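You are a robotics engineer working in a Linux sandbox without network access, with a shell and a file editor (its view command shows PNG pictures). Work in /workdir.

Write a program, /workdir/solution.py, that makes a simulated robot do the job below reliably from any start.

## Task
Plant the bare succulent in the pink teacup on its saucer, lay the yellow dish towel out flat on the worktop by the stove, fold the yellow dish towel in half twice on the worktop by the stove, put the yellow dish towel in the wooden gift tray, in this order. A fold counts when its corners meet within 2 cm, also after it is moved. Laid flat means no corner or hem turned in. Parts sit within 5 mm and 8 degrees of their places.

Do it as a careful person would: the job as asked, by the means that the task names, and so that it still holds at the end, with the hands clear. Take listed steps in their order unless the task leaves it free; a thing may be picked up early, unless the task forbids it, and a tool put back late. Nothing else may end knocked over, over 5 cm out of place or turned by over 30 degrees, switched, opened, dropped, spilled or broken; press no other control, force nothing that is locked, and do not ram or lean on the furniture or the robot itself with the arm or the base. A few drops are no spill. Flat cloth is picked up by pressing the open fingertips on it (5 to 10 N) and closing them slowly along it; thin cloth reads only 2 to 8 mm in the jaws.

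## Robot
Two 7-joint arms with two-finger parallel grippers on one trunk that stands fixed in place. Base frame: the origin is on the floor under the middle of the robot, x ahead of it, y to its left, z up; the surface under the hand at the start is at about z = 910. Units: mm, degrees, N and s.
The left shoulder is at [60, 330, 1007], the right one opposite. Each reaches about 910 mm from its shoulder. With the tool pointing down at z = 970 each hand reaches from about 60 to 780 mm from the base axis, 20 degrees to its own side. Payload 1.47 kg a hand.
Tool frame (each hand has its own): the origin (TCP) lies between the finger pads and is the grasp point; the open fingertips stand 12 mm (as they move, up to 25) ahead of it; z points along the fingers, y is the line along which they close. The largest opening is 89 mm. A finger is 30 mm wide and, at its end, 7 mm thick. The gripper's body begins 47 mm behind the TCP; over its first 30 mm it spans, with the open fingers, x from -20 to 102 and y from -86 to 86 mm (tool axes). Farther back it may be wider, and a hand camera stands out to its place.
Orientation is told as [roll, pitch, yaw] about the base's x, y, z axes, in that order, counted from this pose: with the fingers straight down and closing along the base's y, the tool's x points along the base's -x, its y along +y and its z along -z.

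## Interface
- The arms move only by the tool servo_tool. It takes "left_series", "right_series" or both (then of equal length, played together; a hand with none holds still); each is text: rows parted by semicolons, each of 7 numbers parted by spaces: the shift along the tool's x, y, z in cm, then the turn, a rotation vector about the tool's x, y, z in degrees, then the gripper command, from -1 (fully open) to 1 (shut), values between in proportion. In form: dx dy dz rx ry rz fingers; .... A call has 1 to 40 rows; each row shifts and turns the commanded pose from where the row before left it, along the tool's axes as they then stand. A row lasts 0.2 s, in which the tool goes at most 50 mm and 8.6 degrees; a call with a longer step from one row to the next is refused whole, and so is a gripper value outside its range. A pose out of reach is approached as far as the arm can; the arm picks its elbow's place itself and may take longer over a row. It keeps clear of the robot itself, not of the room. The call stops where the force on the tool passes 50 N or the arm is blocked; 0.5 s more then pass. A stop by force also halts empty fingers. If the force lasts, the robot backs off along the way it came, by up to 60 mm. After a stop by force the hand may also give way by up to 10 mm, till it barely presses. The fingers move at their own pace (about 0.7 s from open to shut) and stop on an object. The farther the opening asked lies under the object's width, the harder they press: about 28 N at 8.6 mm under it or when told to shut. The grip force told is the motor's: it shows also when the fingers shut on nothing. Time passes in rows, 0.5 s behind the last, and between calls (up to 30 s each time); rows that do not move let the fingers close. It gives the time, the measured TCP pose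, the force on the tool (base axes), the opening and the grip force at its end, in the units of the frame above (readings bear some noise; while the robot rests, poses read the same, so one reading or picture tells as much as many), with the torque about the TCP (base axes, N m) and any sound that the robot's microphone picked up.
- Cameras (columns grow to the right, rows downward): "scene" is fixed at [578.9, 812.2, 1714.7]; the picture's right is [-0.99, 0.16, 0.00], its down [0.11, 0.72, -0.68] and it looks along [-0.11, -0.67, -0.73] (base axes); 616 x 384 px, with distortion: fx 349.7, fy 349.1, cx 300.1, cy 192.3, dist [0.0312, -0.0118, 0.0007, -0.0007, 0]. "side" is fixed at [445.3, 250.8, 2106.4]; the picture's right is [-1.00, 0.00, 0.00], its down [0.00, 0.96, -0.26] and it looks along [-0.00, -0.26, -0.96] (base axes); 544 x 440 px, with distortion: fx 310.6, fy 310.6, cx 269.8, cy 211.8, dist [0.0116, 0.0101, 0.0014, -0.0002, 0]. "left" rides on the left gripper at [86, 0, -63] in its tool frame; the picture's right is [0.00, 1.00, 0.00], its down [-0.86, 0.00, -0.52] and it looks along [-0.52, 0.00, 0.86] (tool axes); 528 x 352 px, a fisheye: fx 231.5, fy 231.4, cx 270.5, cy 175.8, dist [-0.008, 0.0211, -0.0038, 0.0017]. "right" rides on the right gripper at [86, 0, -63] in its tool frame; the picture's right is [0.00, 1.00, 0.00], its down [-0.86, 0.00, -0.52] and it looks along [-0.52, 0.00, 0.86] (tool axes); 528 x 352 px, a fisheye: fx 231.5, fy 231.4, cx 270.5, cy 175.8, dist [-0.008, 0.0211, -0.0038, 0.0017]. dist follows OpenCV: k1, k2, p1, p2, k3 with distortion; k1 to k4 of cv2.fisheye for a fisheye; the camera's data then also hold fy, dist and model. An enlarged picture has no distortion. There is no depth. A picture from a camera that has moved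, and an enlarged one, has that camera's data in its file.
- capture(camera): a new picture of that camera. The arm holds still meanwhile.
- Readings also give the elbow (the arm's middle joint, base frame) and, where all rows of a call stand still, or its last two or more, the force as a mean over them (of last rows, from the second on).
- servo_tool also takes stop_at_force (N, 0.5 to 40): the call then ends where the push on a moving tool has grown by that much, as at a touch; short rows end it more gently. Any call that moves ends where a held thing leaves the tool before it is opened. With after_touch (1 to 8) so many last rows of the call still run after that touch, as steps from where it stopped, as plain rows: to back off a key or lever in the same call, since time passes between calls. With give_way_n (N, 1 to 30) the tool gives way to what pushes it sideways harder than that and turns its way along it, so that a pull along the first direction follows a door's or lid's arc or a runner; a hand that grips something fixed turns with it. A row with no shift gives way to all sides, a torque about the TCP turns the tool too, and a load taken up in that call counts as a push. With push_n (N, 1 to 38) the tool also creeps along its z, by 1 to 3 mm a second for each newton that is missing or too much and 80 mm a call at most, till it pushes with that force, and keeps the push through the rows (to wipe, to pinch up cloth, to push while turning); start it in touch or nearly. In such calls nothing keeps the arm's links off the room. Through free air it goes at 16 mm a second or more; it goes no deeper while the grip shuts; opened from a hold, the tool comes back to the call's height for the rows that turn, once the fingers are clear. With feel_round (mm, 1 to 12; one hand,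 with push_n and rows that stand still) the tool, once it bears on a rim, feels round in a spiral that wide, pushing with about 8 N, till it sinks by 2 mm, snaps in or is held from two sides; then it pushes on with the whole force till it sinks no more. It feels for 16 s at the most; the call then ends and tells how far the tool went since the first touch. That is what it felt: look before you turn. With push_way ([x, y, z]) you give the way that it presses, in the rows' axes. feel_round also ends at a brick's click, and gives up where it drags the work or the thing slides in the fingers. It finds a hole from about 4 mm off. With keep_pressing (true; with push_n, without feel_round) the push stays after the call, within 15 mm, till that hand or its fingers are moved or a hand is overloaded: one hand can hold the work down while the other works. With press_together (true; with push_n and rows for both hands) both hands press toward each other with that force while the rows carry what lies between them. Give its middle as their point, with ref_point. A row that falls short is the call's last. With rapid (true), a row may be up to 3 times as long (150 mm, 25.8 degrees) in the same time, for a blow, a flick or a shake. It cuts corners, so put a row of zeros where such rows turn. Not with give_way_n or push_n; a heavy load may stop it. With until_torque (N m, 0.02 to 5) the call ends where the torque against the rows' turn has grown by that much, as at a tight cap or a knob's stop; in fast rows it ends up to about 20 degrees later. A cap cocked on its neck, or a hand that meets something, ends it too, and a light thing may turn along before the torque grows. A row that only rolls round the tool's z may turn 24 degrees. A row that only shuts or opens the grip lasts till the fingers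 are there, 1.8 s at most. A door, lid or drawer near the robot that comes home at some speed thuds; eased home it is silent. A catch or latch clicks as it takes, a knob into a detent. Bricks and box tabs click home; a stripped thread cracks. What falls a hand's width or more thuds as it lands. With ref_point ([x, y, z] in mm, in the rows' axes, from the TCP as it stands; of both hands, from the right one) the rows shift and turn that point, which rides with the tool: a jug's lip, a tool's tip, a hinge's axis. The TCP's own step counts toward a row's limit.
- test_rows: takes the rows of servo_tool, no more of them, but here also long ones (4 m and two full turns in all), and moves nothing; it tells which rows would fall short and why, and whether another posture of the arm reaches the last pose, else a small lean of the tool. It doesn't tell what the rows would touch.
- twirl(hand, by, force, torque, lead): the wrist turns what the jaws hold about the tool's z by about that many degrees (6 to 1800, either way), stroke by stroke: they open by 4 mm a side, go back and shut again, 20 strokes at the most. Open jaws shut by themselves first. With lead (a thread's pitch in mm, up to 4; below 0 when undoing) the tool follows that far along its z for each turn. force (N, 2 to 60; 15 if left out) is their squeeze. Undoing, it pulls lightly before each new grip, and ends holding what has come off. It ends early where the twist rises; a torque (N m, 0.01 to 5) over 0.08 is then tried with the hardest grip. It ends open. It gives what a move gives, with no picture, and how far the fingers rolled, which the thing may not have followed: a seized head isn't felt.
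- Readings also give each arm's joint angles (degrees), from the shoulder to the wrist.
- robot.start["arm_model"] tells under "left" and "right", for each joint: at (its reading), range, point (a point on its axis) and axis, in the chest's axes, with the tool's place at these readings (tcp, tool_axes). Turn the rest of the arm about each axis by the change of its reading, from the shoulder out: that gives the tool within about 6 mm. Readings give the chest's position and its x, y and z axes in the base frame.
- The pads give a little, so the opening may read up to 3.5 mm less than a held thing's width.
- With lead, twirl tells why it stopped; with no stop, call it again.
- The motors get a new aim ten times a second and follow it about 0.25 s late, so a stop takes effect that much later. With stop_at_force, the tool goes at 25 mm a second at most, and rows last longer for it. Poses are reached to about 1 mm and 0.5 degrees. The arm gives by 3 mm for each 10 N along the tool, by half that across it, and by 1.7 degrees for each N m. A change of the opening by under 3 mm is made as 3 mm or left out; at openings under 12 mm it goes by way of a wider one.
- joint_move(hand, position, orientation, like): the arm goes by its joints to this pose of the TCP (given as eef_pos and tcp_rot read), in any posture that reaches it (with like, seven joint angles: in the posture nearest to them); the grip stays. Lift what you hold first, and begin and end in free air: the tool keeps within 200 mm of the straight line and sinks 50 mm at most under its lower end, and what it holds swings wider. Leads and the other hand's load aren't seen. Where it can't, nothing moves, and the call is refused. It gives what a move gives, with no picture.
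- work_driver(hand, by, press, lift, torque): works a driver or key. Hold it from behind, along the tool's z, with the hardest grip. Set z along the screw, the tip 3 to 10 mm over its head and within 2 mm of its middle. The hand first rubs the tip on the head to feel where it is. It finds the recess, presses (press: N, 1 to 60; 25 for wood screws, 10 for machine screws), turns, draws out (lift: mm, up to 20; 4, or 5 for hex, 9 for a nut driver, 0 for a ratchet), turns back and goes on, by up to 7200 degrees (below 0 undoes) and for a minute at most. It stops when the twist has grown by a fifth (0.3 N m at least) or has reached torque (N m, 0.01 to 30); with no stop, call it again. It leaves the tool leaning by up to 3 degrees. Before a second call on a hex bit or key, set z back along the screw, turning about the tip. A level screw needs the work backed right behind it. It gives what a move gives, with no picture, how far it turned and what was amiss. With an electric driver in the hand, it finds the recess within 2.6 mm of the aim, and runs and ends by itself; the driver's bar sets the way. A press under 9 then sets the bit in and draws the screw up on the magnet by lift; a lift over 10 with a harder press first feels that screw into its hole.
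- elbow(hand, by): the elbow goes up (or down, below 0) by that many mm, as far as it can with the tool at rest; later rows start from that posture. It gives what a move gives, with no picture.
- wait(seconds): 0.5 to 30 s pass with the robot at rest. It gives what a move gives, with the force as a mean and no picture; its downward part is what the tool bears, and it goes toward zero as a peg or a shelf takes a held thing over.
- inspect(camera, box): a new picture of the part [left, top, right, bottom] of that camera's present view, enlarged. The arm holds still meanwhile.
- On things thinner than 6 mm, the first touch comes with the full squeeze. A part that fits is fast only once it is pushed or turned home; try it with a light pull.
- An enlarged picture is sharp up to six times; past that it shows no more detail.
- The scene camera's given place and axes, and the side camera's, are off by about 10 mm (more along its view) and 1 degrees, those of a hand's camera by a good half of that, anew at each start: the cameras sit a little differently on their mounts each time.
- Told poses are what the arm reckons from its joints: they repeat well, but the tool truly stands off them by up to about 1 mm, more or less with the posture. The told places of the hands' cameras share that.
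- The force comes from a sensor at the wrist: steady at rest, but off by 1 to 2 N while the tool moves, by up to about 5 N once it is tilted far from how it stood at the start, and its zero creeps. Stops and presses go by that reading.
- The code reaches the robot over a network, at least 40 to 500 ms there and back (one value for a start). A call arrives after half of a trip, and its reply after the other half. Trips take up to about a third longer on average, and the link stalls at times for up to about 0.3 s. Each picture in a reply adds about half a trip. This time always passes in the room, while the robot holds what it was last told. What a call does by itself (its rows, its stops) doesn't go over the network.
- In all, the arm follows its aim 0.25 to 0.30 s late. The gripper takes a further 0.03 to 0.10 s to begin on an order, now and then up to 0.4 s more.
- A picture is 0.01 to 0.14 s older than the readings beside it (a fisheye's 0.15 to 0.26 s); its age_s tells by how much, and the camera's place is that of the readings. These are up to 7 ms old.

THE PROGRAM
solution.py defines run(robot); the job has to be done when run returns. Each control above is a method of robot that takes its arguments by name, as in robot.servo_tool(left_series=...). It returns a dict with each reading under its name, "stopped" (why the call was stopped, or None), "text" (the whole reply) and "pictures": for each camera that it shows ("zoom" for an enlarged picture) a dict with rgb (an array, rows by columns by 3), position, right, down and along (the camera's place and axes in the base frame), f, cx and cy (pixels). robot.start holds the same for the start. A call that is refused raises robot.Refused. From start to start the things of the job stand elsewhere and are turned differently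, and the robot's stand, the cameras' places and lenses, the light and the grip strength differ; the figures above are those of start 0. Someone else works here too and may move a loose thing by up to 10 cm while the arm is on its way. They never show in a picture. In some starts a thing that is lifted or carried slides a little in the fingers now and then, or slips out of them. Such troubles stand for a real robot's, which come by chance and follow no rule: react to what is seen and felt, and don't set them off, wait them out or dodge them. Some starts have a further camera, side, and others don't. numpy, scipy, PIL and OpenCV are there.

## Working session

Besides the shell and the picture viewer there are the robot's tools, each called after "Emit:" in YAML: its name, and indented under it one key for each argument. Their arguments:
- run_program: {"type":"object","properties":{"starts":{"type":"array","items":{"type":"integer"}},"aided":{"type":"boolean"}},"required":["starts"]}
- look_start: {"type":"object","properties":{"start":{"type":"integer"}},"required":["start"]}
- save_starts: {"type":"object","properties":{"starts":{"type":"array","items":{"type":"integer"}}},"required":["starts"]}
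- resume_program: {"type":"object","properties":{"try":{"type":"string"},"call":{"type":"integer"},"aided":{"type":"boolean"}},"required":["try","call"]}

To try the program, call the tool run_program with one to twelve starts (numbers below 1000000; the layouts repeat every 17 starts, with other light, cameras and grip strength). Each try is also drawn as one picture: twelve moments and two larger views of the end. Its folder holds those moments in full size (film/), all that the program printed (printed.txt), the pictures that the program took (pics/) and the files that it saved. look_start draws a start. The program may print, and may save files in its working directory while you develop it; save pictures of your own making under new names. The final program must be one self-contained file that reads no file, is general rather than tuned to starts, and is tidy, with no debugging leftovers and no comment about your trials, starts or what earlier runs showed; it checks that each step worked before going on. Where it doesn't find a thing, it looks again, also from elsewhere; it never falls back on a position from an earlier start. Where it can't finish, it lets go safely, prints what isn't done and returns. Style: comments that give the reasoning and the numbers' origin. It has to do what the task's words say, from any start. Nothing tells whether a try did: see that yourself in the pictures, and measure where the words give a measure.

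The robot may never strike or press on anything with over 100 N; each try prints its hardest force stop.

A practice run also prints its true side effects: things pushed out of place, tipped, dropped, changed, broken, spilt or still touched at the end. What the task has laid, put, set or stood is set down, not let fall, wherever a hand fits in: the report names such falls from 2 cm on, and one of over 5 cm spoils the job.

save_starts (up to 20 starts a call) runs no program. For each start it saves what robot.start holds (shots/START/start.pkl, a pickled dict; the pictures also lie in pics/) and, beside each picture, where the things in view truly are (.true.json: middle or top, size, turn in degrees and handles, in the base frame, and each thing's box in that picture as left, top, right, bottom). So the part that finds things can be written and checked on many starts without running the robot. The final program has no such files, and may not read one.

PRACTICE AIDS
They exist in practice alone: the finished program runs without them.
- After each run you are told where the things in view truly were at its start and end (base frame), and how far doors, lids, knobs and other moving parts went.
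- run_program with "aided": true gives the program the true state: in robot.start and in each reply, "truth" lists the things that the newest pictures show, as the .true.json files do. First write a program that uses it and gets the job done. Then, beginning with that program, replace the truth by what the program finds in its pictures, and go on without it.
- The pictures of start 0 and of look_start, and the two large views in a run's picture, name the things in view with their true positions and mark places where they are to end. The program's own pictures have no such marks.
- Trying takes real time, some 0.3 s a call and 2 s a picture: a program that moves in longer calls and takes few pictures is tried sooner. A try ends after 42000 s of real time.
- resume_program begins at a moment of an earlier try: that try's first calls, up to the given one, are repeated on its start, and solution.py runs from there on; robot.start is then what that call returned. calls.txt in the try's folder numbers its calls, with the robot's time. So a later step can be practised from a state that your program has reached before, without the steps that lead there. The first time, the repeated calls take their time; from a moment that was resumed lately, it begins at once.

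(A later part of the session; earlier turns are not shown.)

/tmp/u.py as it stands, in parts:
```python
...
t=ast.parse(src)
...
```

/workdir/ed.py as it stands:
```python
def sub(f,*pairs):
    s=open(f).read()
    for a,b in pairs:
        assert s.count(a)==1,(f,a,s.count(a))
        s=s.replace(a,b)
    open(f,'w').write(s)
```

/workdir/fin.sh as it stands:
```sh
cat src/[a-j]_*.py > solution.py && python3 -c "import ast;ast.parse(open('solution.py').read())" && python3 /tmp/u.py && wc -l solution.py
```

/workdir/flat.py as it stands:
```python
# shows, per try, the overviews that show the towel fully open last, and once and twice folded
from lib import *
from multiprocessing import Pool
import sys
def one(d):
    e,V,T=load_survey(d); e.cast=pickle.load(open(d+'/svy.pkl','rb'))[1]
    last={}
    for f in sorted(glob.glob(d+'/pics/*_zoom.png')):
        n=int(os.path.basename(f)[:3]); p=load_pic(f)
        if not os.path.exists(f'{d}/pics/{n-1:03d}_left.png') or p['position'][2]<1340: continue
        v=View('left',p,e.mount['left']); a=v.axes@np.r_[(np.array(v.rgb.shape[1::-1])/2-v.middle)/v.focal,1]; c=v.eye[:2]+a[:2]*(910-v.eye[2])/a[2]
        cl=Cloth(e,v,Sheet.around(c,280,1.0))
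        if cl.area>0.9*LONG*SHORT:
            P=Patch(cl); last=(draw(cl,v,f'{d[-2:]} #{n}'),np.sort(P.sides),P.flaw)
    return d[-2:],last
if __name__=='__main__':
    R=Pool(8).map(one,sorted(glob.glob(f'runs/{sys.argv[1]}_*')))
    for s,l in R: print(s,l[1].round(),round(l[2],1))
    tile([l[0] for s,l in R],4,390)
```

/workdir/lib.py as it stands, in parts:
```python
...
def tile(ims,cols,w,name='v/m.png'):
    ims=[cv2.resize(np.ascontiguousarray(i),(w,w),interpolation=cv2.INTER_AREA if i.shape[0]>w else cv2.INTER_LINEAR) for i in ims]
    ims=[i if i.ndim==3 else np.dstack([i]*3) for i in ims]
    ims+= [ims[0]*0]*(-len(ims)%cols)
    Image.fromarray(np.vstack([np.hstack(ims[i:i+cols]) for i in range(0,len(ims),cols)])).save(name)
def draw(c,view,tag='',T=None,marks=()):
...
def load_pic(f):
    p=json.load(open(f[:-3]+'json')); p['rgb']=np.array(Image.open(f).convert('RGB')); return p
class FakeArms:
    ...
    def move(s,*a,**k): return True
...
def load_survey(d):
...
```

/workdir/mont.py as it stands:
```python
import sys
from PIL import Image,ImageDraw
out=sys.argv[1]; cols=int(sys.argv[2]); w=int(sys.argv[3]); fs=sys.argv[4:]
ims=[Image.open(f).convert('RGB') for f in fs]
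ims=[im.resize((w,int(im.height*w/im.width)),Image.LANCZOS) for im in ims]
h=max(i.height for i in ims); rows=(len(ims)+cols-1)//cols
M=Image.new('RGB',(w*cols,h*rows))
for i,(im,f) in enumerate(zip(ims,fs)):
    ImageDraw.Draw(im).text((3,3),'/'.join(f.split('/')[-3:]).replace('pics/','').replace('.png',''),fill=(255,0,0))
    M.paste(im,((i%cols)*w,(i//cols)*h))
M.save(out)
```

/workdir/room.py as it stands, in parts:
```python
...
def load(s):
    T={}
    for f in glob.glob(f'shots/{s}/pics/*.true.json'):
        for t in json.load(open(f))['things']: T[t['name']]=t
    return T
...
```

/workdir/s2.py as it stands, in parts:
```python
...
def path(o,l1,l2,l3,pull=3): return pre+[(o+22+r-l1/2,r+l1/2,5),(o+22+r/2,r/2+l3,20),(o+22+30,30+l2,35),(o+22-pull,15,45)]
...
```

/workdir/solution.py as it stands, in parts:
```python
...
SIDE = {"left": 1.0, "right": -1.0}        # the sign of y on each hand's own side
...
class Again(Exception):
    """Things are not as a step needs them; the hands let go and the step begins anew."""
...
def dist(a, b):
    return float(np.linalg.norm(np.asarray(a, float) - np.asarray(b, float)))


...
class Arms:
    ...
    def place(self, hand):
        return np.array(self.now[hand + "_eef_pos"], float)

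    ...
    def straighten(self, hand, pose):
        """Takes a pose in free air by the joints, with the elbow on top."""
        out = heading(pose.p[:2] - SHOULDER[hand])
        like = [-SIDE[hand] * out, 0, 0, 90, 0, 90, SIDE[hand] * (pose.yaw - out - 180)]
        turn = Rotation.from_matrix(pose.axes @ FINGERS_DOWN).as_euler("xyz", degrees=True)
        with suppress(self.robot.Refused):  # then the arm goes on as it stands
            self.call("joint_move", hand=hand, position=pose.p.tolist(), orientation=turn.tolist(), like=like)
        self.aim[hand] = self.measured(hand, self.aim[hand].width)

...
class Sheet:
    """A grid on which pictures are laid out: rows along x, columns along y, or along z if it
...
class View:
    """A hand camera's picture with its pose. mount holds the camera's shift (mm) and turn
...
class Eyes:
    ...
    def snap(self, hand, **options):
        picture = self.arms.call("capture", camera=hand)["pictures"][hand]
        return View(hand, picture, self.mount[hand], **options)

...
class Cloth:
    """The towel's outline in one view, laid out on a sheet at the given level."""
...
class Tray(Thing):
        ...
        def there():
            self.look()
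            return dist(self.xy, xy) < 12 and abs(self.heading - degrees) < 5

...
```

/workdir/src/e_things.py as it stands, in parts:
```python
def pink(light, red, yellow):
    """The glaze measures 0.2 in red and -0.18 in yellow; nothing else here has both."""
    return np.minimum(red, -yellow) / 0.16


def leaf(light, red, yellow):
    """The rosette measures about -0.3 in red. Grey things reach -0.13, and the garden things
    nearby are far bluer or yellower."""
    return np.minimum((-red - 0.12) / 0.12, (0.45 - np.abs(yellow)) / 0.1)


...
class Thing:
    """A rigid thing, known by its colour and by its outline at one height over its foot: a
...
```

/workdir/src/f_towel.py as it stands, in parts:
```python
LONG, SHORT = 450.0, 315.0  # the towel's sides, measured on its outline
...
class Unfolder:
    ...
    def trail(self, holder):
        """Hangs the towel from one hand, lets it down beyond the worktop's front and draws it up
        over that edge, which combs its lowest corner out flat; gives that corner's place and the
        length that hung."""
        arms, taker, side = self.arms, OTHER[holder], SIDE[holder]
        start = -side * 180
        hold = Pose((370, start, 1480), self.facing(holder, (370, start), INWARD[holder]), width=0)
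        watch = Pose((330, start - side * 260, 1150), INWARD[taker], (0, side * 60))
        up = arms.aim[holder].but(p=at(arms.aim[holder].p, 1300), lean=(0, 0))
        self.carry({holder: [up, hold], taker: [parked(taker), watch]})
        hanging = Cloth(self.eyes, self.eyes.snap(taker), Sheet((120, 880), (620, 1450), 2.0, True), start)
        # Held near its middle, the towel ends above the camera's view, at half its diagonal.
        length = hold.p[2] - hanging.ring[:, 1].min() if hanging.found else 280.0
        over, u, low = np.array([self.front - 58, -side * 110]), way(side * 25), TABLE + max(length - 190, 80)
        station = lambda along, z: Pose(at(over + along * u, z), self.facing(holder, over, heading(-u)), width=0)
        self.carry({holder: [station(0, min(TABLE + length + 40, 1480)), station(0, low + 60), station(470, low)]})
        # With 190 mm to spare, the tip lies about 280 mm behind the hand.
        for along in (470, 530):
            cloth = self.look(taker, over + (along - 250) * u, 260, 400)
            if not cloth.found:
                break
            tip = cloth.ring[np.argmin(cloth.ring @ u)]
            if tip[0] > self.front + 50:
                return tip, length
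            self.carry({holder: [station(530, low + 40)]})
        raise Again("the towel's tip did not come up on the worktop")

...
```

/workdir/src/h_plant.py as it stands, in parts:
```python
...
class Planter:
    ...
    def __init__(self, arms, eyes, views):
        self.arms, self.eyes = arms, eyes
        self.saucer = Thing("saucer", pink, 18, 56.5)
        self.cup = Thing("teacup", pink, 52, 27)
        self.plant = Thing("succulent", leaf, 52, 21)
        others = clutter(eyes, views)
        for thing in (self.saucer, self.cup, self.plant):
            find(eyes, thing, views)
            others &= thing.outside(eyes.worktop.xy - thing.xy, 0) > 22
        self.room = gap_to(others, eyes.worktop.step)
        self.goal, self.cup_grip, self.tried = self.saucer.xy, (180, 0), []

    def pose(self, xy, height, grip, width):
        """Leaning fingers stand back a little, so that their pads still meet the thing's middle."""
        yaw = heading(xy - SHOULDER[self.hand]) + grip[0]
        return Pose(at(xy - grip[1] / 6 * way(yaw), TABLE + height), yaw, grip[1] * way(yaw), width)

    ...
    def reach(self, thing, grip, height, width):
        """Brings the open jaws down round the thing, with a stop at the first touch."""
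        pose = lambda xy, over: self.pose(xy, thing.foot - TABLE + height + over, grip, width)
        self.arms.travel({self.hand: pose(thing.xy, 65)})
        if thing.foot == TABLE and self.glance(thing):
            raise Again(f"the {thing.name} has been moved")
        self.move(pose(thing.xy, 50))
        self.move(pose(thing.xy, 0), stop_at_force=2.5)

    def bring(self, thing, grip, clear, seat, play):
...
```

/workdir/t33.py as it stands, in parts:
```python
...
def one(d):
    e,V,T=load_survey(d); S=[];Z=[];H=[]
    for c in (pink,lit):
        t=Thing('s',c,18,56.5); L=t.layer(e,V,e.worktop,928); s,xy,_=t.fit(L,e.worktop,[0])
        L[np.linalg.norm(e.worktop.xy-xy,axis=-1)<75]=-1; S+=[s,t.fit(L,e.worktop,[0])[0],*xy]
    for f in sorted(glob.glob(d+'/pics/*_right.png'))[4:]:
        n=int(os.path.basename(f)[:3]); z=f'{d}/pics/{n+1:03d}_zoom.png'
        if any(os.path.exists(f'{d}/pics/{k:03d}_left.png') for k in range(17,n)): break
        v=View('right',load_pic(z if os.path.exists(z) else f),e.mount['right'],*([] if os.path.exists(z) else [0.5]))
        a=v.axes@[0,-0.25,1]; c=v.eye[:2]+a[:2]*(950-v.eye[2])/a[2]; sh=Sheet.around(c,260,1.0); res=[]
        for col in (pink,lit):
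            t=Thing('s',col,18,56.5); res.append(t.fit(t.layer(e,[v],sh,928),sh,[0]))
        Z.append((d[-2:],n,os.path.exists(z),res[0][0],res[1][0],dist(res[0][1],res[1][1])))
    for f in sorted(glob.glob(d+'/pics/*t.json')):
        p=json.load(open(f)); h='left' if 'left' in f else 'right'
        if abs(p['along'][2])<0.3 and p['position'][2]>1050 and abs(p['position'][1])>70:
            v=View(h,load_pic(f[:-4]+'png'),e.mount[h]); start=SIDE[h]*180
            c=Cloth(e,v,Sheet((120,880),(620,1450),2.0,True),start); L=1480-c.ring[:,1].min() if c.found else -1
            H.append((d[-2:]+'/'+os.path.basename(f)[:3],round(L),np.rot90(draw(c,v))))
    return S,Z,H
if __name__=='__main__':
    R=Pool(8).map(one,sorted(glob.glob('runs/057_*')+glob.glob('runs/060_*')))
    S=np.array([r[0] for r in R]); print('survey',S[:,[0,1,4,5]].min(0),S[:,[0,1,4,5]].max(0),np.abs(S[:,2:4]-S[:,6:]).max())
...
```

View /workdir/v/m.png

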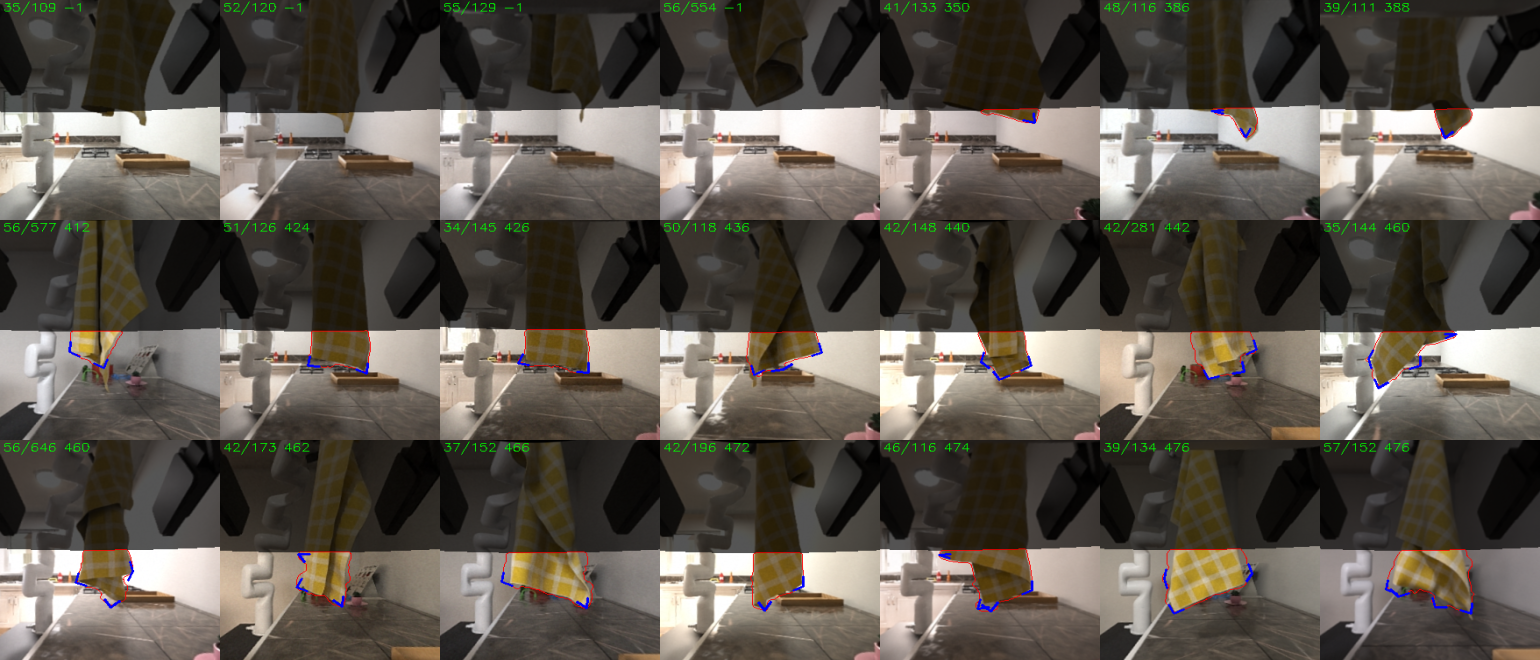

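```bash
cd /workdir && python3 - <<'E'
from ed import sub
sub('src/e_things.py',('''def leaf(light, red, yellow):
''','''def lit_pink(light, red, yellow):
    """The saucer catches more light: from a green of 185 on its red is overexposed, and the loss
    is made up. Glare then passes too, but is far smaller than the saucer."""
    return pink(light, red + np.maximum(light - np.log(185), 0), yellow)


def leaf(light, red, yellow):
'''))
sub('src/h_plant.py',('Thing("saucer", pink,','Thing("saucer", lit_pink,'),
('''        self.move(pose(thing.xy, 0), stop_at_force=2.5)
''','''        self.arms.move({self.hand: pose(thing.xy, 0)}, stop_at_force=2.5)
        # A finger would meet the thing's top 20 mm or more too high. A later touch is the leaning
        # hand on a neighbour, and the grip holds as well from there.
        if dist(self.arms.place(self.hand), pose(thing.xy, 0).p) > 10:
            raise Again(f"the open jaws did not get down round the {thing.name}")
'''))
sub('src/f_towel.py',('''        hanging = Cloth(self.eyes, self.eyes.snap(taker), Sheet((120, 880), (620, 1450), 2.0, True), start)
        # Held near its middle, the towel ends above the camera's view, at half its diagonal.
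''','''        view = self.eyes.snap(taker, lowest=0.5)  # the towel shows between the fingers
        hanging = Cloth(self.eyes, view, Sheet((120, 880), (620, 1450), 2.0, True), start)
        # Only if it is held near its middle does it end above the view, at half its diagonal.
'''))
E
sh fin.sh; awk 'length>120 {print FNR": "length}' solution.py
cat > t34.py <<'E'
from lib import *
from multiprocessing import Pool
import warnings; warnings.simplefilter('ignore')
def one(d):
    e,V,T=load_survey(d); H=[]
    for f in sorted(glob.glob(d+'/pics/*t.json')):
        p=json.load(open(f)); h='left' if 'left' in f else 'right'
        if abs(p['along'][2])<0.3 and p['position'][2]>1050 and abs(p['position'][1])>70:
            L=[]
            for low in(.13,.5):
                v=View(h,load_pic(f[:-4]+'png'),e.mount[h],low); start=SIDE[h]*180
                c=Cloth(e,v,Sheet((120,880),(620,1450),2.0,True),start); L.append(round(1480-c.ring[:,1].min()) if c.found else -1)
            H.append((d[-2:]+'/'+os.path.basename(f)[:3],*L,np.rot90(draw(c,v))))
    return H
if __name__=='__main__':
    H=sum(Pool(8).map(one,sorted(glob.glob('runs/05[67]_*')+glob.glob('runs/060_*'))),[]); H.sort(key=lambda h:-abs(h[1]-h[2])); print(len(H),[h[:3] for h in H[:14]])
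    ims=[]
    for h in H[:14]:
        im=np.ascontiguousarray(h[3]); cv2.putText(im,f'{h[0]} {h[1]} {h[2]}',(3,14),0,.5,(0,255,0)); ims.append(im)
    tile(ims,7,220)
E
python3 t34.py
```

```text
1740 solution.py
91 [('52/120', -1, 344), ('35/109', -1, 334), ('55/129', -1, 322), ('56/554', -1, 304), ('42/217', 518, 512), ('39/273', 504, 506), ('48/204', 522, 520), ('56/577', 412, 410), ('17/132', 434, 434), ('17/155', 494, 494), ('19/135', 506, 506), ('20/113', 502, 502), ('20/136', 548, 548), ('20/397', 374, 374)]
```

View /workdir/v/m.png

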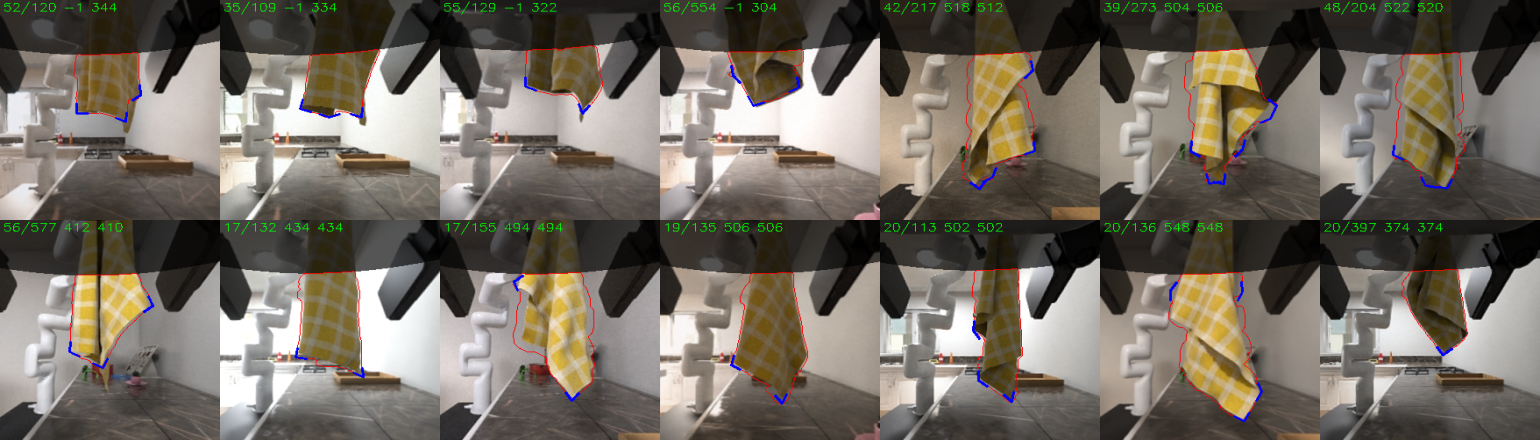

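```bash
cd /workdir && python3 - <<'E'
from ed import sub
sub('src/f_towel.py',('''        # Only if it is held near its middle does it end above the view, at half its diagonal.
        length = hold.p[2] - hanging.ring[:, 1].min() if hanging.found else 280.0
''','''        # Should its colour not show against the window, it counts as hanging by its long side.
        length = hold.p[2] - hanging.ring[:, 1].min() if hanging.found else LONG
'''))
E
sh fin.sh
```

```text
1740 solution.py
```

Emit:
run_program:
  starts: [58,59,60,61,62,63,64,65,66,67,68,69]

```text
start 58: the program ran to its end; ended at 850 s after 443 calls; force stops 0; side effects: none; picture: runs/062_start58/film.png
truly, at the start (base frame, mm): small pink saucer middle [514.0, -314.0, 919.0], turned -150.0 degrees; pink teacup middle [670.0, -246.0, 936.0], turned 99.0 degrees; bare succulent middle [644.0, -418.0, 945.0], turned 96.0 degrees; yellow dish towel middle [607.0, -28.0, 936.0], its own corners [[554.0, 73.0, 924.0], [644.0, 48.0, 928.0], [630.0, -159.0, 911.0], [563.0, 46.0, 941.0]], 18% lying open; worktop by the stove top [510.0, 0.0, 910.0], turned -90.0 degrees; tray top [516.0, 366.0, 917.0], turned -96.0 degrees; wooden gift tray middle [516.0, 366.0, 930.0], turned -96.0 degrees
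truly, at the end (base frame, mm): small pink saucer middle [513.0, -314.0, 919.0], turned -150.0 degrees; pink teacup middle [511.0, -306.0, 941.0], turned 93.0 degrees; bare succulent middle [511.0, -316.0, 962.0], turned 107.0 degrees; yellow dish towel middle [515.0, 364.0, 920.0], its own corners [[397.0, 306.0, 922.0], [399.0, 308.0, 918.0], [398.0, 301.0, 920.0], [398.0, 301.0, 921.0]], 27% lying open; worktop by the stove top [510.0, 0.0, 910.0], turned -90.0 degrees; tray top [516.0, 368.0, 917.0], turned -97.0 degrees; green trellis dome middle [308.0, -550.0, 948.0], turned -90.0 degrees; sweet pea seedling middle [257.0, -670.0, 951.0], turned -90.0 degrees; wooden gift tray middle [516.0, 368.0, 930.0], turned -97.0 degrees; blue trellis hoop middle [526.0, -550.0, 918.0], turned -90.0 degrees; sweet pea seedling middle [257.0, -742.0, 951.0], turned -90.0 degrees; old red saucepan middle [402.0, -675.0, 962.0], turned -90.0 degrees
truly, parts that move: middle back unit cupboard door turns from 0 (shut) to 94 (open) degrees: 0 at the start, 0 to 0 on the way, 0 at the end
Trying again: a corner is not where it should be
The job is done.

start 59: the program ran to its end; ended at 639 s after 375 calls; force stops 0; side effects: none; picture: runs/062_start59/film.png
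truly, at the start (base frame, mm): small pink saucer middle [561.0, -138.0, 919.0], turned -61.0 degrees; pink teacup middle [728.0, -344.0, 936.0], turned -78.0 degrees; bare succulent middle [475.0, -354.0, 945.0], turned -77.0 degrees; yellow dish towel middle [707.0, 34.0, 934.0], its own corners [[575.0, 76.0, 917.0], [676.0, 116.0, 926.0], [815.0, -34.0, 911.0], [635.0, 67.0, 951.0]], 22% lying open; worktop by the stove top [510.0, 0.0, 910.0], turned -90.0 degrees; tray top [564.0, 312.0, 917.0], turned -96.0 degrees; green trellis dome middle [308.0, -550.0, 948.0], turned -90.0 degrees; sweet pea seedling middle [257.0, -670.0, 951.0], turned -90.0 degrees; old red saucepan middle [402.0, -675.0, 962.0], turned -90.0 degrees; sweet pea seedling middle [257.0, -742.0, 951.0], turned -90.0 degrees; sweet pea seedling middle [257.0, -814.0, 951.0], turned -90.0 degrees; beaded cane middle [462.0, -895.0, 1060.0], turned -90.0 degrees; blue trellis hoop middle [526.0, -550.0, 918.0], turned -90.0 degrees; yellow ball finial middle [252.0, -882.0, 929.0], turned -90.0 degrees; beaded cane middle [462.0, -945.0, 1060.0], turned -90.0 degrees; wooden gift tray middle [564.0, 312.0, 930.0], turned -96.0 degrees
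truly, at the end (base frame, mm): small pink saucer middle [562.0, -286.0, 919.0], turned -77.0 degrees; pink teacup middle [563.0, -295.0, 941.0], turned -73.0 degrees; bare succulent middle [561.0, -288.0, 962.0], turned -79.0 degrees; yellow dish towel middle [559.0, 309.0, 920.0], its own corners [[441.0, 254.0, 925.0], [440.0, 257.0, 918.0], [440.0, 253.0, 919.0], [440.0, 249.0, 921.0]], 27% lying open; worktop by the stove top [510.0, 0.0, 910.0], turned -90.0 degrees; tray top [560.0, 314.0, 917.0], turned -97.0 degrees; green trellis dome middle [308.0, -550.0, 948.0], turned -90.0 degrees; sweet pea seedling middle [257.0, -670.0, 951.0], turned -90.0 degrees; blue trellis hoop middle [526.0, -550.0, 918.0], turned -90.0 degrees; wooden gift tray middle [560.0, 314.0, 930.0], turned -97.0 degrees; old red saucepan middle [402.0, -675.0, 962.0], turned -90.0 degrees
Trying again: the succulent is not in the jaws
The job is done.

start 60: the program ran to its end; ended at 694 s after 378 calls; force stops 0; side effects: none; picture: runs/062_start60/film.png
truly, at the start (base frame, mm): small pink saucer middle [497.0, -260.0, 919.0], turned -95.0 degrees; pink teacup middle [699.0, -249.0, 936.0], turned -146.0 degrees; bare succulent middle [692.0, -499.0, 945.0], turned 149.0 degrees; yellow dish towel middle [605.0, -54.0, 935.0], its own corners [[531.0, 64.0, 937.0], [625.0, 32.0, 911.0], [653.0, -172.0, 911.0], [575.0, 33.0, 944.0]], 22% lying open; worktop by the stove top [510.0, -50.0, 910.0], turned -90.0 degrees; tray top [499.0, 310.0, 917.0], turned -84.0 degrees; green trellis dome middle [308.0, -600.0, 948.0], turned -90.0 degrees; sweet pea seedling middle [257.0, -720.0, 951.0], turned -90.0 degrees; wooden gift tray middle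 [499.0, 310.0, 930.0], turned -84.0 degrees; sweet pea seedling middle [257.0, -792.0, 951.0], turned -90.0 degrees; old red saucepan middle [402.0, -725.0, 962.0], turned -90.0 degrees; sweet pea seedling middle [257.0, -864.0, 951.0], turned -90.0 degrees; blue trellis hoop middle [526.0, -600.0, 918.0], turned -90.0 degrees
truly, at the end (base frame, mm): small pink saucer middle [560.0, -288.0, 919.0], turned -99.0 degrees; pink teacup middle [552.0, -292.0, 941.0], turned -150.0 degrees; bare succulent middle [559.0, -287.0, 962.0], turned 169.0 degrees; yellow dish towel middle [505.0, 308.0, 921.0], its own corners [[405.0, 221.0, 919.0], [405.0, 222.0, 921.0], [405.0, 225.0, 923.0], [404.0, 226.0, 918.0]], 27% lying open; worktop by the stove top [510.0, -50.0, 910.0], turned -90.0 degrees; tray top [499.0, 307.0, 917.0], turned -85.0 degrees; green trellis dome middle [308.0, -600.0, 948.0], turned -90.0 degrees; wooden gift tray middle [499.0, 307.0, 930.0], turned -85.0 degrees; sweet pea seedling middle [257.0, -720.0, 951.0], turned -90.0 degrees; blue trellis hoop middle [526.0, -600.0, 918.0], turned -90.0 degrees
truly, parts that move: cooker oven dial turns from 0 (shut) to 260 (open) degrees: 0 at the start, 0 to 0 on the way, 0 at the end; middle back unit cupboard door turns from 0 (shut) to 94 (open) degrees: 0 at the start, 0 to 0 on the way, 0 at the end
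The job is done.

start 61: the program ran to its end; ended at 625 s after 307 calls; force stops 0; side effects: none; picture: runs/062_start61/film.png
truly, at the start (base frame, mm): small pink saucer middle [373.0, -348.0, 919.0], turned -127.0 degrees; pink teacup middle [644.0, -234.0, 936.0], turned -96.0 degrees; bare succulent middle [549.0, -412.0, 945.0], turned -107.0 degrees; yellow dish towel middle [610.0, -88.0, 935.0], its own corners [[514.0, 22.0, 914.0], [599.0, -12.0, 911.0], [706.0, -175.0, 911.0], [541.0, -45.0, 950.0]], 19% lying open; worktop by the stove top [510.0, -50.0, 910.0], turned -90.0 degrees; tray top [618.0, 326.0, 917.0], turned -78.0 degrees
truly, at the end (base frame, mm): small pink saucer middle [424.0, -416.0, 919.0], turned -127.0 degrees; pink teacup middle [420.0, -425.0, 941.0], turned -119.0 degrees; bare succulent middle [425.0, -415.0, 962.0], turned -111.0 degrees; yellow dish towel middle [609.0, 320.0, 921.0], its own corners [[521.0, 222.0, 927.0], [518.0, 226.0, 920.0], [516.0, 225.0, 918.0], [521.0, 227.0, 927.0]], 27% lying open; worktop by the stove top [510.0, -50.0, 910.0], turned -90.0 degrees; tray top [612.0, 326.0, 917.0], turned -78.0 degrees; green trellis dome middle [308.0, -600.0, 948.0], turned -90.0 degrees; sweet pea seedling middle [257.0, -720.0, 951.0], turned -90.0 degrees; blue trellis hoop middle [526.0, -600.0, 918.0], turned -90.0 degrees; wooden gift tray middle [612.0, 326.0, 930.0], turned -78.0 degrees
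The job is done.

start 62: the program ran to its end; ended at 553 s after 298 calls; force stops 0; side effects: none; picture: runs/062_start62/film.png
truly, at the start (base frame, mm): small pink saucer middle [480.0, -69.0, 919.0], turned 14.0 degrees; pink teacup middle [714.0, -118.0, 936.0], turned -39.0 degrees; bare succulent middle [625.0, -257.0, 945.0], turned -15.0 degrees; yellow dish towel middle [609.0, 65.0, 934.0], its own corners [[550.0, 208.0, 920.0], [635.0, 139.0, 911.0], [649.0, -49.0, 911.0], [567.0, 116.0, 917.0]], 20% lying open; worktop by the stove top [510.0, 100.0, 910.0], turned -90.0 degrees; tray top [567.0, 504.0, 917.0], turned -117.0 degrees
truly, at the end (base frame, mm): small pink saucer middle [531.0, -288.0, 919.0], turned -12.0 degrees; pink teacup middle [536.0, -295.0, 941.0], turned -52.0 degrees; bare succulent middle [530.0, -289.0, 962.0], turned -18.0 degrees; yellow dish towel middle [564.0, 502.0, 921.0], its own corners [[433.0, 483.0, 921.0], [435.0, 489.0, 920.0], [433.0, 487.0, 918.0], [436.0, 490.0, 923.0]], 27% lying open; worktop by the stove top [510.0, 100.0, 910.0], turned -90.0 degrees; tray top [567.0, 504.0, 917.0], turned -118.0 degrees; green trellis dome middle [308.0, -450.0, 948.0], turned -90.0 degrees; sweet pea seedling middle [257.0, -570.0, 951.0], turned -90.0 degrees; sweet pea seedling middle [257.0, -642.0, 951.0], turned -90.0 degrees; old red saucepan middle [402.0, -575.0, 962.0], turned -90.0 degrees; blue trellis hoop middle [526.0, -450.0, 918.0], turned -90.0 degrees; sweet pea seedling middle [257.0, -714.0, 951.0], turned -90.0 degrees; wooden gift tray middle [567.0, 504.0, 930.0], turned -118.0 degrees
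The job is done.

start 63: the program ran to its end; ended at 741 s after 335 calls; force stops 0; side effects: none; picture: runs/062_start63/film.png
truly, at the start (base frame, mm): small pink saucer middle [567.0, -317.0, 919.0], turned -161.0 degrees; pink teacup middle [581.0, -180.0, 936.0], turned 122.0 degrees; bare succulent middle [705.0, -343.0, 945.0], turned -153.0 degrees; yellow dish towel middle [564.0, -43.0, 930.0], its own corners [[512.0, 102.0, 913.0], [591.0, 41.0, 911.0], [551.0, -136.0, 911.0], [444.0, -108.0, 912.0]], 25% lying open; worktop by the stove top [510.0, 0.0, 910.0], turned -90.0 degrees; tray top [577.0, 433.0, 917.0], turned -92.0 degrees; green trellis dome middle [308.0, -550.0, 948.0], turned -90.0 degrees; sweet pea seedling middle [257.0, -670.0, 951.0], turned -90.0 degrees; sweet pea seedling middle [257.0, -742.0, 951.0], turned -90.0 degrees; old red saucepan middle [402.0, -675.0, 962.0], turned -90.0 degrees; sweet pea seedling middle [257.0, -814.0, 951.0], turned -90.0 degrees; blue trellis hoop middle [526.0, -550.0, 918.0], turned -90.0 degrees; beaded cane middle [462.0, -895.0, 1060.0], turned -90.0 degrees
truly, at the end (base frame, mm): small pink saucer middle [566.0, -316.0, 919.0], turned -161.0 degrees; pink teacup middle [562.0, -308.0, 941.0], turned 108.0 degrees; bare succulent middle [566.0, -318.0, 962.0], turned -151.0 degrees; yellow dish towel middle [576.0, 434.0, 922.0], its own corners [[468.0, 356.0, 922.0], [468.0, 362.0, 920.0], [468.0, 360.0, 918.0], [467.0, 365.0, 926.0]], 26% lying open; worktop by the stove top [510.0, 0.0, 910.0], turned -90.0 degrees; tray top [575.0, 433.0, 917.0], turned -92.0 degrees; green trellis dome middle [308.0, -550.0, 948.0], turned -90.0 degrees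; sweet pea seedling middle [257.0, -670.0, 951.0], turned -90.0 degrees; blue trellis hoop middle [526.0, -550.0, 918.0], turned -90.0 degrees; wooden gift tray middle [575.0, 433.0, 930.0], turned -92.0 degrees; sweet pea seedling middle [257.0, -742.0, 951.0], turned -90.0 degrees; old red saucepan middle [402.0, -675.0, 962.0], turned -90.0 degrees
The job is done.

start 64: the program ran to its end; ended at 857 s after 395 calls; force stops 0; side effects: none; picture: runs/062_start64/film.png
truly, at the start (base frame, mm): small pink saucer middle [445.0, -308.0, 919.0], turned 28.0 degrees; pink teacup middle [651.0, -232.0, 936.0], turned -117.0 degrees; bare succulent middle [714.0, -408.0, 945.0], turned 171.0 degrees; yellow dish towel middle [602.0, -50.0, 932.0], its own corners [[566.0, 96.0, 932.0], [646.0, 34.0, 911.0], [612.0, -161.0, 911.0], [607.0, -49.0, 967.0]], 21% lying open; worktop by the stove top [510.0, -100.0, 910.0], turned -90.0 degrees; tray top [602.0, 372.0, 917.0], turned -85.0 degrees; green trellis dome middle [308.0, -650.0, 948.0], turned -90.0 degrees; sweet pea seedling middle [257.0, -770.0, 951.0], turned -90.0 degrees; sweet pea seedling middle [257.0, -842.0, 951.0], turned -90.0 degrees; old red saucepan middle [402.0, -775.0, 962.0], turned -90.0 degrees; blue trellis hoop middle [526.0, -650.0, 918.0], turned -90.0 degrees
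truly, at the end (base frame, mm): small pink saucer middle [446.0, -307.0, 919.0], turned 28.0 degrees; pink teacup middle [441.0, -316.0, 941.0], turned -122.0 degrees; bare succulent middle [444.0, -310.0, 962.0], turned -179.0 degrees; yellow dish towel middle [602.0, 379.0, 922.0], its own corners [[506.0, 290.0, 924.0], [507.0, 291.0, 922.0], [498.0, 296.0, 918.0], [507.0, 291.0, 926.0]], 27% lying open; worktop by the stove top [510.0, -100.0, 910.0], turned -90.0 degrees; tray top [602.0, 374.0, 917.0], turned -86.0 degrees; green trellis dome middle [308.0, -650.0, 948.0], turned -90.0 degrees; wooden gift tray middle [602.0, 374.0, 930.0], turned -86.0 degrees
truly, parts that move: cooker oven dial turns from 0 (shut) to 260 (open) degrees: 0 at the start, 0 to 0 on the way, 0 at the end
Trying again: the towel slipped out
The job is done.

start 65: the program ran to its end; ended at 687 s after 340 calls; force stops 0; side effects: none; picture: runs/062_start65/film.png
truly, at the start (base frame, mm): small pink saucer middle [530.0, -300.0, 919.0], turned -102.0 degrees; pink teacup middle [710.0, -205.0, 936.0], turned 29.0 degrees; bare succulent middle [694.0, -392.0, 945.0], turned -165.0 degrees; yellow dish towel middle [658.0, 31.0, 936.0], its own corners [[548.0, 137.0, 911.0], [660.0, 102.0, 911.0], [727.0, -74.0, 911.0], [605.0, 76.0, 954.0]], 19% lying open; worktop by the stove top [510.0, 0.0, 910.0], turned -90.0 degrees; tray top [566.0, 410.0, 917.0], turned -92.0 degrees; green trellis dome middle [308.0, -550.0, 948.0], turned -90.0 degrees; sweet pea seedling middle [257.0, -670.0, 951.0], turned -90.0 degrees; old red saucepan middle [402.0, -675.0, 962.0], turned -90.0 degrees; sweet pea seedling middle [257.0, -742.0, 951.0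], turned -90.0 degrees; sweet pea seedling middle [257.0, -814.0, 951.0], turned -90.0 degrees; beaded cane middle [462.0, -895.0, 1060.0], turned -90.0 degrees; blue trellis hoop middle [526.0, -550.0, 918.0], turned -90.0 degrees; yellow ball finial middle [252.0, -882.0, 929.0], turned -90.0 degrees; beaded cane middle [462.0, -945.0, 1060.0], turned -90.0 degrees; beaded cane middle [462.0, -995.0, 1060.0], turned -90.0 degrees
truly, at the end (base frame, mm): small pink saucer middle [530.0, -300.0, 919.0], turned -102.0 degrees; pink teacup middle [538.0, -298.0, 941.0], turned 20.0 degrees; bare succulent middle [530.0, -302.0, 962.0], turned -157.0 degrees; yellow dish towel middle [561.0, 416.0, 921.0], its own corners [[448.0, 346.0, 918.0], [452.0, 344.0, 923.0], [451.0, 339.0, 921.0], [452.0, 343.0, 919.0]], 26% lying open; worktop by the stove top [510.0, 0.0, 910.0], turned -90.0 degrees; tray top [564.0, 410.0, 917.0], turned -92.0 degrees; green trellis dome middle [308.0, -550.0, 948.0], turned -90.0 degrees; sweet pea seedling middle [257.0, -670.0, 951.0], turned -90.0 degrees; wooden gift tray middle [564.0, 410.0, 930.0], turned -92.0 degrees; blue trellis hoop middle [526.0, -550.0, 918.0], turned -90.0 degrees; sweet pea seedling middle [257.0, -742.0, 951.0], turned -90.0 degrees; old red saucepan middle [402.0, -675.0, 962.0], turned -90.0 degrees
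The job is done.

start 66: the program ran to its end; ended at 548 s after 307 calls; force stops 0; side effects: none; picture: runs/062_start66/film.png
truly, at the start (base frame, mm): small pink saucer middle [485.0, -186.0, 919.0], turned -130.0 degrees; pink teacup middle [701.0, -228.0, 936.0], turned -105.0 degrees; bare succulent middle [704.0, -326.0, 945.0], turned 126.0 degrees; yellow dish towel middle [654.0, -12.0, 933.0], its own corners [[543.0, 88.0, 917.0], [650.0, 83.0, 927.0], [745.0, -106.0, 911.0], [625.0, 52.0, 961.0]], 21% lying open; worktop by the stove top [510.0, 0.0, 910.0], turned -90.0 degrees; tray top [616.0, 467.0, 917.0], turned -94.0 degrees
truly, at the end (base frame, mm): small pink saucer middle [562.0, -286.0, 919.0], turned -144.0 degrees; pink teacup middle [559.0, -294.0, 941.0], turned -109.0 degrees; bare succulent middle [563.0, -287.0, 962.0], turned 139.0 degrees; yellow dish towel middle [620.0, 466.0, 920.0], its own corners [[513.0, 387.0, 920.0], [511.0, 391.0, 920.0], [511.0, 390.0, 918.0], [512.0, 397.0, 923.0]], 27% lying open; worktop by the stove top [510.0, 0.0, 910.0], turned -90.0 degrees; tray top [615.0, 466.0, 917.0], turned -94.0 degrees; green trellis dome middle [308.0, -550.0, 948.0], turned -90.0 degrees; sweet pea seedling middle [257.0, -670.0, 951.0], turned -90.0 degrees; blue trellis hoop middle [526.0, -550.0, 918.0], turned -90.0 degrees; sweet pea seedling middle [257.0, -742.0, 951.0], turned -90.0 degrees; old red saucepan middle [402.0, -675.0, 962.0], turned -90.0 degrees; wooden gift tray middle [615.0, 466.0, 930.0], turned -94.0 degrees
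Trying again: the succulent has been moved
The job is done.

start 67: the program ran to its end; ended at 587 s after 325 calls; force stops 0; side effects: none; picture: runs/062_start67/film.png
truly, at the start (base frame, mm): small pink saucer middle [427.0, -133.0, 919.0], turned 146.0 degrees; pink teacup middle [688.0, -170.0, 936.0], turned -91.0 degrees; bare succulent middle [637.0, -277.0, 945.0], turned -174.0 degrees; yellow dish towel middle [699.0, 71.0, 936.0], its own corners [[565.0, 125.0, 931.0], [665.0, 151.0, 926.0], [776.0, -11.0, 911.0], [623.0, 106.0, 959.0]], 18% lying open; worktop by the stove top [510.0, 50.0, 910.0], turned -90.0 degrees; tray top [542.0, 518.0, 917.0], turned -92.0 degrees
truly, at the end (base frame, mm): small pink saucer middle [543.0, -290.0, 919.0], turned 122.0 degrees; pink teacup middle [541.0, -297.0, 941.0], turned -103.0 degrees; bare succulent middle [542.0, -290.0, 962.0], turned -174.0 degrees; yellow dish towel middle [539.0, 513.0, 921.0], its own corners [[430.0, 442.0, 926.0], [429.0, 444.0, 918.0], [428.0, 436.0, 919.0], [429.0, 437.0, 921.0]], 27% lying open; worktop by the stove top [510.0, 50.0, 910.0], turned -90.0 degrees; tray top [540.0, 516.0, 917.0], turned -91.0 degrees; green trellis dome middle [308.0, -500.0, 948.0], turned -90.0 degrees; sweet pea seedling middle [257.0, -620.0, 951.0], turned -90.0 degrees; sweet pea seedling middle [257.0, -692.0, 951.0], turned -90.0 degrees; blue trellis hoop middle [526.0, -500.0, 918.0], turned -90.0 degrees; old red saucepan middle [402.0, -625.0, 962.0], turned -90.0 degrees; wooden gift tray middle [540.0, 516.0, 930.0], turned -91.0 degrees
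truly, parts that move: middle back unit cupboard door turns from 0 (shut) to 94 (open) degrees: 0 at the start, 0 to 0 on the way, 0 at the end
The job is done.

start 68: the program ran to its end; ended at 548 s after 311 calls; force stops 0; side effects: none; picture: runs/062_start68/film.png
truly, at the start (base frame, mm): small pink saucer middle [423.0, -155.0, 919.0], turned -49.0 degrees; pink teacup middle [636.0, -259.0, 936.0], turned -49.0 degrees; bare succulent middle [704.0, -349.0, 945.0], turned -71.0 degrees; yellow dish towel middle [620.0, 68.0, 939.0], its own corners [[582.0, 206.0, 922.0], [647.0, 153.0, 911.0], [676.0, -35.0, 911.0], [571.0, 126.0, 948.0]], 17% lying open; worktop by the stove top [510.0, 0.0, 910.0], turned -90.0 degrees; tray top [572.0, 393.0, 917.0], turned -112.0 degrees
truly, at the end (base frame, mm): small pink saucer middle [558.0, -344.0, 919.0], turned -77.0 degrees; pink teacup middle [564.0, -352.0, 941.0], turned -58.0 degrees; bare succulent middle [559.0, -346.0, 962.0], turned -71.0 degrees; yellow dish towel middle [574.0, 401.0, 920.0], its own corners [[449.0, 360.0, 920.0], [448.0, 366.0, 920.0], [447.0, 366.0, 918.0], [452.0, 365.0, 922.0]], 27% lying open; worktop by the stove top [510.0, 0.0, 910.0], turned -90.0 degrees; tray top [574.0, 395.0, 917.0], turned -111.0 degrees; green trellis dome middle [308.0, -550.0, 948.0], turned -90.0 degrees; sweet pea seedling middle [257.0, -670.0, 951.0], turned -90.0 degrees; blue trellis hoop middle [526.0, -550.0, 918.0], turned -90.0 degrees; wooden gift tray middle [574.0, 395.0, 930.0], turned -111.0 degrees; sweet pea seedling middle [257.0, -742.0, 951.0], turned -90.0 degrees; old red saucepan middle [402.0, -675.0, 962.0], turned -90.0 degrees
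The job is done.

start 69: the program ran to its end; ended at 624 s after 354 calls; force stops 0; side effects: none; picture: runs/062_start69/film.png
truly, at the start (base frame, mm): small pink saucer middle [522.0, -450.0, 919.0], turned 119.0 degrees; pink teacup middle [690.0, -453.0, 936.0], turned -128.0 degrees; bare succulent middle [730.0, -616.0, 945.0], turned 131.0 degrees; yellow dish towel middle [606.0, -141.0, 936.0], its own corners [[568.0, 1.0, 926.0], [646.0, -67.0, 914.0], [600.0, -250.0, 912.0], [579.0, -76.0, 953.0]], 19% lying open; worktop by the stove top [510.0, -200.0, 910.0], turned -90.0 degrees; tray top [636.0, 195.0, 917.0], turned -94.0 degrees; green trellis dome middle [308.0, -750.0, 948.0], turned -90.0 degrees; sweet pea seedling middle [257.0, -870.0, 951.0], turned -90.0 degrees
truly, at the end (base frame, mm): small pink saucer middle [522.0, -450.0, 919.0], turned 119.0 degrees; pink teacup middle [517.0, -457.0, 941.0], turned -132.0 degrees; bare succulent middle [524.0, -451.0, 962.0], turned 135.0 degrees; yellow dish towel middle [627.0, 197.0, 921.0], its own corners [[519.0, 124.0, 925.0], [517.0, 126.0, 920.0], [514.0, 127.0, 918.0], [519.0, 128.0, 926.0]], 27% lying open; worktop by the stove top [510.0, -200.0, 910.0], turned -90.0 degrees; tray top [631.0, 196.0, 917.0], turned -93.0 degrees; cooker oven dial middle [180.0, 547.0, 833.0], turned to 0.0 degrees (shut 0.0, open 260.0); green trellis dome middle [308.0, -750.0, 948.0], turned -90.0 degrees
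truly, parts that move: cooker oven dial turns from 0 (shut) to 260 (open) degrees: 0 at the start, 0 to 0 on the way, 0 at the end
Trying again: the succulent has been moved
The job is done.
```

```bash
cd /workdir && mkdir -p bak/src062 && cp src/[a-j]_*.py bak/src062/ && cp solution.py bak/solution062.py && cmp solution.py runs/062_start58/solution.py && python3 - <<'E'
import numpy as np
from scipy.spatial.distance import pdist
D={58:((513,-314),(511,-306,93),(511,-316),[[397,306,922],[399,308,918],[398,301,920],[398,301,921]]),
59:((562,-286),(563,-295,-73),(561,-288),[[441,254,925],[440,257,918],[440,253,919],[440,249,921]]),
60:((560,-288),(552,-292,-150),(559,-287),[[405,221,919],[405,222,921],[405,225,923],[404,226,918]]),
61:((424,-416),(420,-425,-119),(425,-415),[[521,222,927],[518,226,920],[516,225,918],[521,227,927]]),
62:((531,-288),(536,-295,-52),(530,-289),[[433,483,921],[435,489,920],[433,487,918],[436,490,923]]),
63:((566,-316),(562,-308,108),(566,-318),[[468,356,922],[468,362,920],[468,360,918],[467,365,926]]),
64:((446,-307),(441,-316,-122),(444,-310),[[506,290,924],[507,291,922],[498,296,918],[507,291,926]]),
65:((530,-300),(538,-298,20),(530,-302),[[448,346,918],[452,344,923],[451,339,921],[452,343,919]]),
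66:((562,-286),(559,-294,-109),(563,-287),[[513,387,920],[511,391,920],[511,390,918],[512,397,923]]),
67:((543,-290),(541,-297,-103),(542,-290),[[430,442,926],[429,444,918],[428,436,919],[429,437,921]]),
68:((558,-344),(564,-352,-58),(559,-346),[[449,360,920],[448,366,920],[447,366,918],[452,365,922]]),
69:((522,-450),(517,-457,-132),(524,-451),[[519,124,925],[517,126,920],[514,127,918],[519,128,926]])}
for s,(sa,c,p,C) in D.items():
    cup=np.array(c[:2])-9*np.array([np.cos(np.radians(c[2])),np.sin(np.radians(c[2]))])
    print(s,'cup-saucer %.1f plant-cup %.1f plant-saucer %.1f corners %.1f'%(np.linalg.norm(cup-sa),np.linalg.norm(cup-p),np.linalg.norm(np.subtract(sa,p)),pdist(C).max()))
E
python3 flat.py 062 2>&1 | grep -v -i "warn\|nanmed"; cp v/m.png v/flat.png
awk '$2>25 && $2<150' runs/062_start59/calls.txt | awk '{printf "%s:%s:%s ", $1,$2,substr($4,1,4)} END{print ""}'; r=runs/062_start59/pics; python3 mont.py v/m.png 6 260 $(ls $r/0[2-9]*.png $r/10*.png | grep -v left | head -36)
```

```text
58 cup-saucer 1.8 plant-cup 1.1 plant-saucer 2.8 corners 7.7
59 cup-saucer 1.7 plant-cup 1.7 plant-saucer 2.2 corners 8.5
60 cup-saucer 0.5 plant-cup 0.9 plant-saucer 1.4 corners 5.7
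61 cup-saucer 1.2 plant-cup 2.2 plant-saucer 1.4 corners 10.7
62 cup-saucer 0.5 plant-cup 1.2 plant-saucer 1.4 corners 7.9
63 cup-saucer 1.3 plant-cup 1.9 plant-saucer 2.0 corners 9.9
64 cup-saucer 1.4 plant-cup 2.4 plant-saucer 3.6 corners 13.0
65 cup-saucer 1.2 plant-cup 1.0 plant-saucer 2.0 corners 8.2
66 cup-saucer 0.5 plant-cup 1.9 plant-saucer 1.4 corners 10.5
67 cup-saucer 1.8 plant-cup 2.0 plant-saucer 1.0 corners 9.4
68 cup-saucer 1.3 plant-cup 1.6 plant-saucer 2.2 corners 6.6
69 cup-saucer 1.1 plant-cup 1.2 plant-saucer 2.2 corners 9.5
58 [318. 320. 459. 460.] 10.6
59 [314. 322. 457. 461.] 7.2
60 [315. 321. 457. 459.] 7.3
61 [315. 320. 457. 458.] 9.2
62 [316. 322. 458. 459.] 7.9
63 [317. 320. 459. 462.] 7.3
64 [319. 321. 456. 457.] 9.2
65 [316. 317. 451. 454.] 5.7
66 [318. 323. 452. 457.] 6.9
67 [320. 321. 453. 456.] 6.0
68 [317. 323. 457. 459.] 8.7
69 [315. 321. 459. 461.] 9.7
13:25.3:serv 14:29.0:serv 15:29.1:capt 16:29.2:insp 17:31.2:serv 18:31.2:capt 19:32.3:serv 20:33.9:serv 21:36.5:serv 22:37.5:serv 23:39.5:serv 24:39.5:capt 25:39.6:insp 26:40.5:serv 27:40.5:capt 28:40.6:insp 29:42.1:serv 30:42.1:capt 31:42.2:insp 32:47.0:serv 33:47.0:capt 34:47.9:serv 35:50.6:serv 36:52.8:serv 37:55.3:serv 38:55.4:capt 39:56.6:serv 40:58.6:serv 41:61.3:serv 42:65.5:serv 43:65.6:capt 44:65.7:insp 45:66.5:serv 46:66.6:capt 47:66.7:insp 48:67.9:serv 49:68.0:capt 50:68.1:insp 51:69.8:serv 52:69.9:capt 53:70.8:serv 54:73.4:serv 55:74.8:serv 56:75.8:serv 57:76.8:serv 58:77.8:serv 59:78.8:serv 60:79.8:serv 61:80.8:serv 62:81.8:serv 63:84.0:serv 64:85.2:serv 65:85.2:capt 66:85.3:insp 67:86.8:serv 68:86.8:capt 69:86.9:insp 70:88.1:serv 71:88.2:capt 72:88.3:insp 73:90.2:serv 74:90.3:capt 75:91.2:serv 76:93.8:serv 77:95.2:serv 78:96.7:serv 79:98.3:serv 80:100.5:serv 81:100.5:capt 82:101.6:serv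 83:105.1:serv 84:107.3:serv 85:108.6:serv 86:109.4:serv 87:109.5:capt 88:109.5:insp 89:113.0:serv 90:115.6:serv 91:115.7:capt 92:117.3:serv 93:119.3:join 94:120.1:serv 95:120.1:capt 96:121.7:serv 97:121.8:capt 98:126.5:serv 99:128.3:serv 100:129.7:serv 101:131.6:serv 102:133.8:serv 103:137.6:serv 104:137.6:capt 105:141.2:serv 106:142.4:serv 107:145.1:serv 108:146.5:serv 109:149.5:serv 110:149.6:capt 
```

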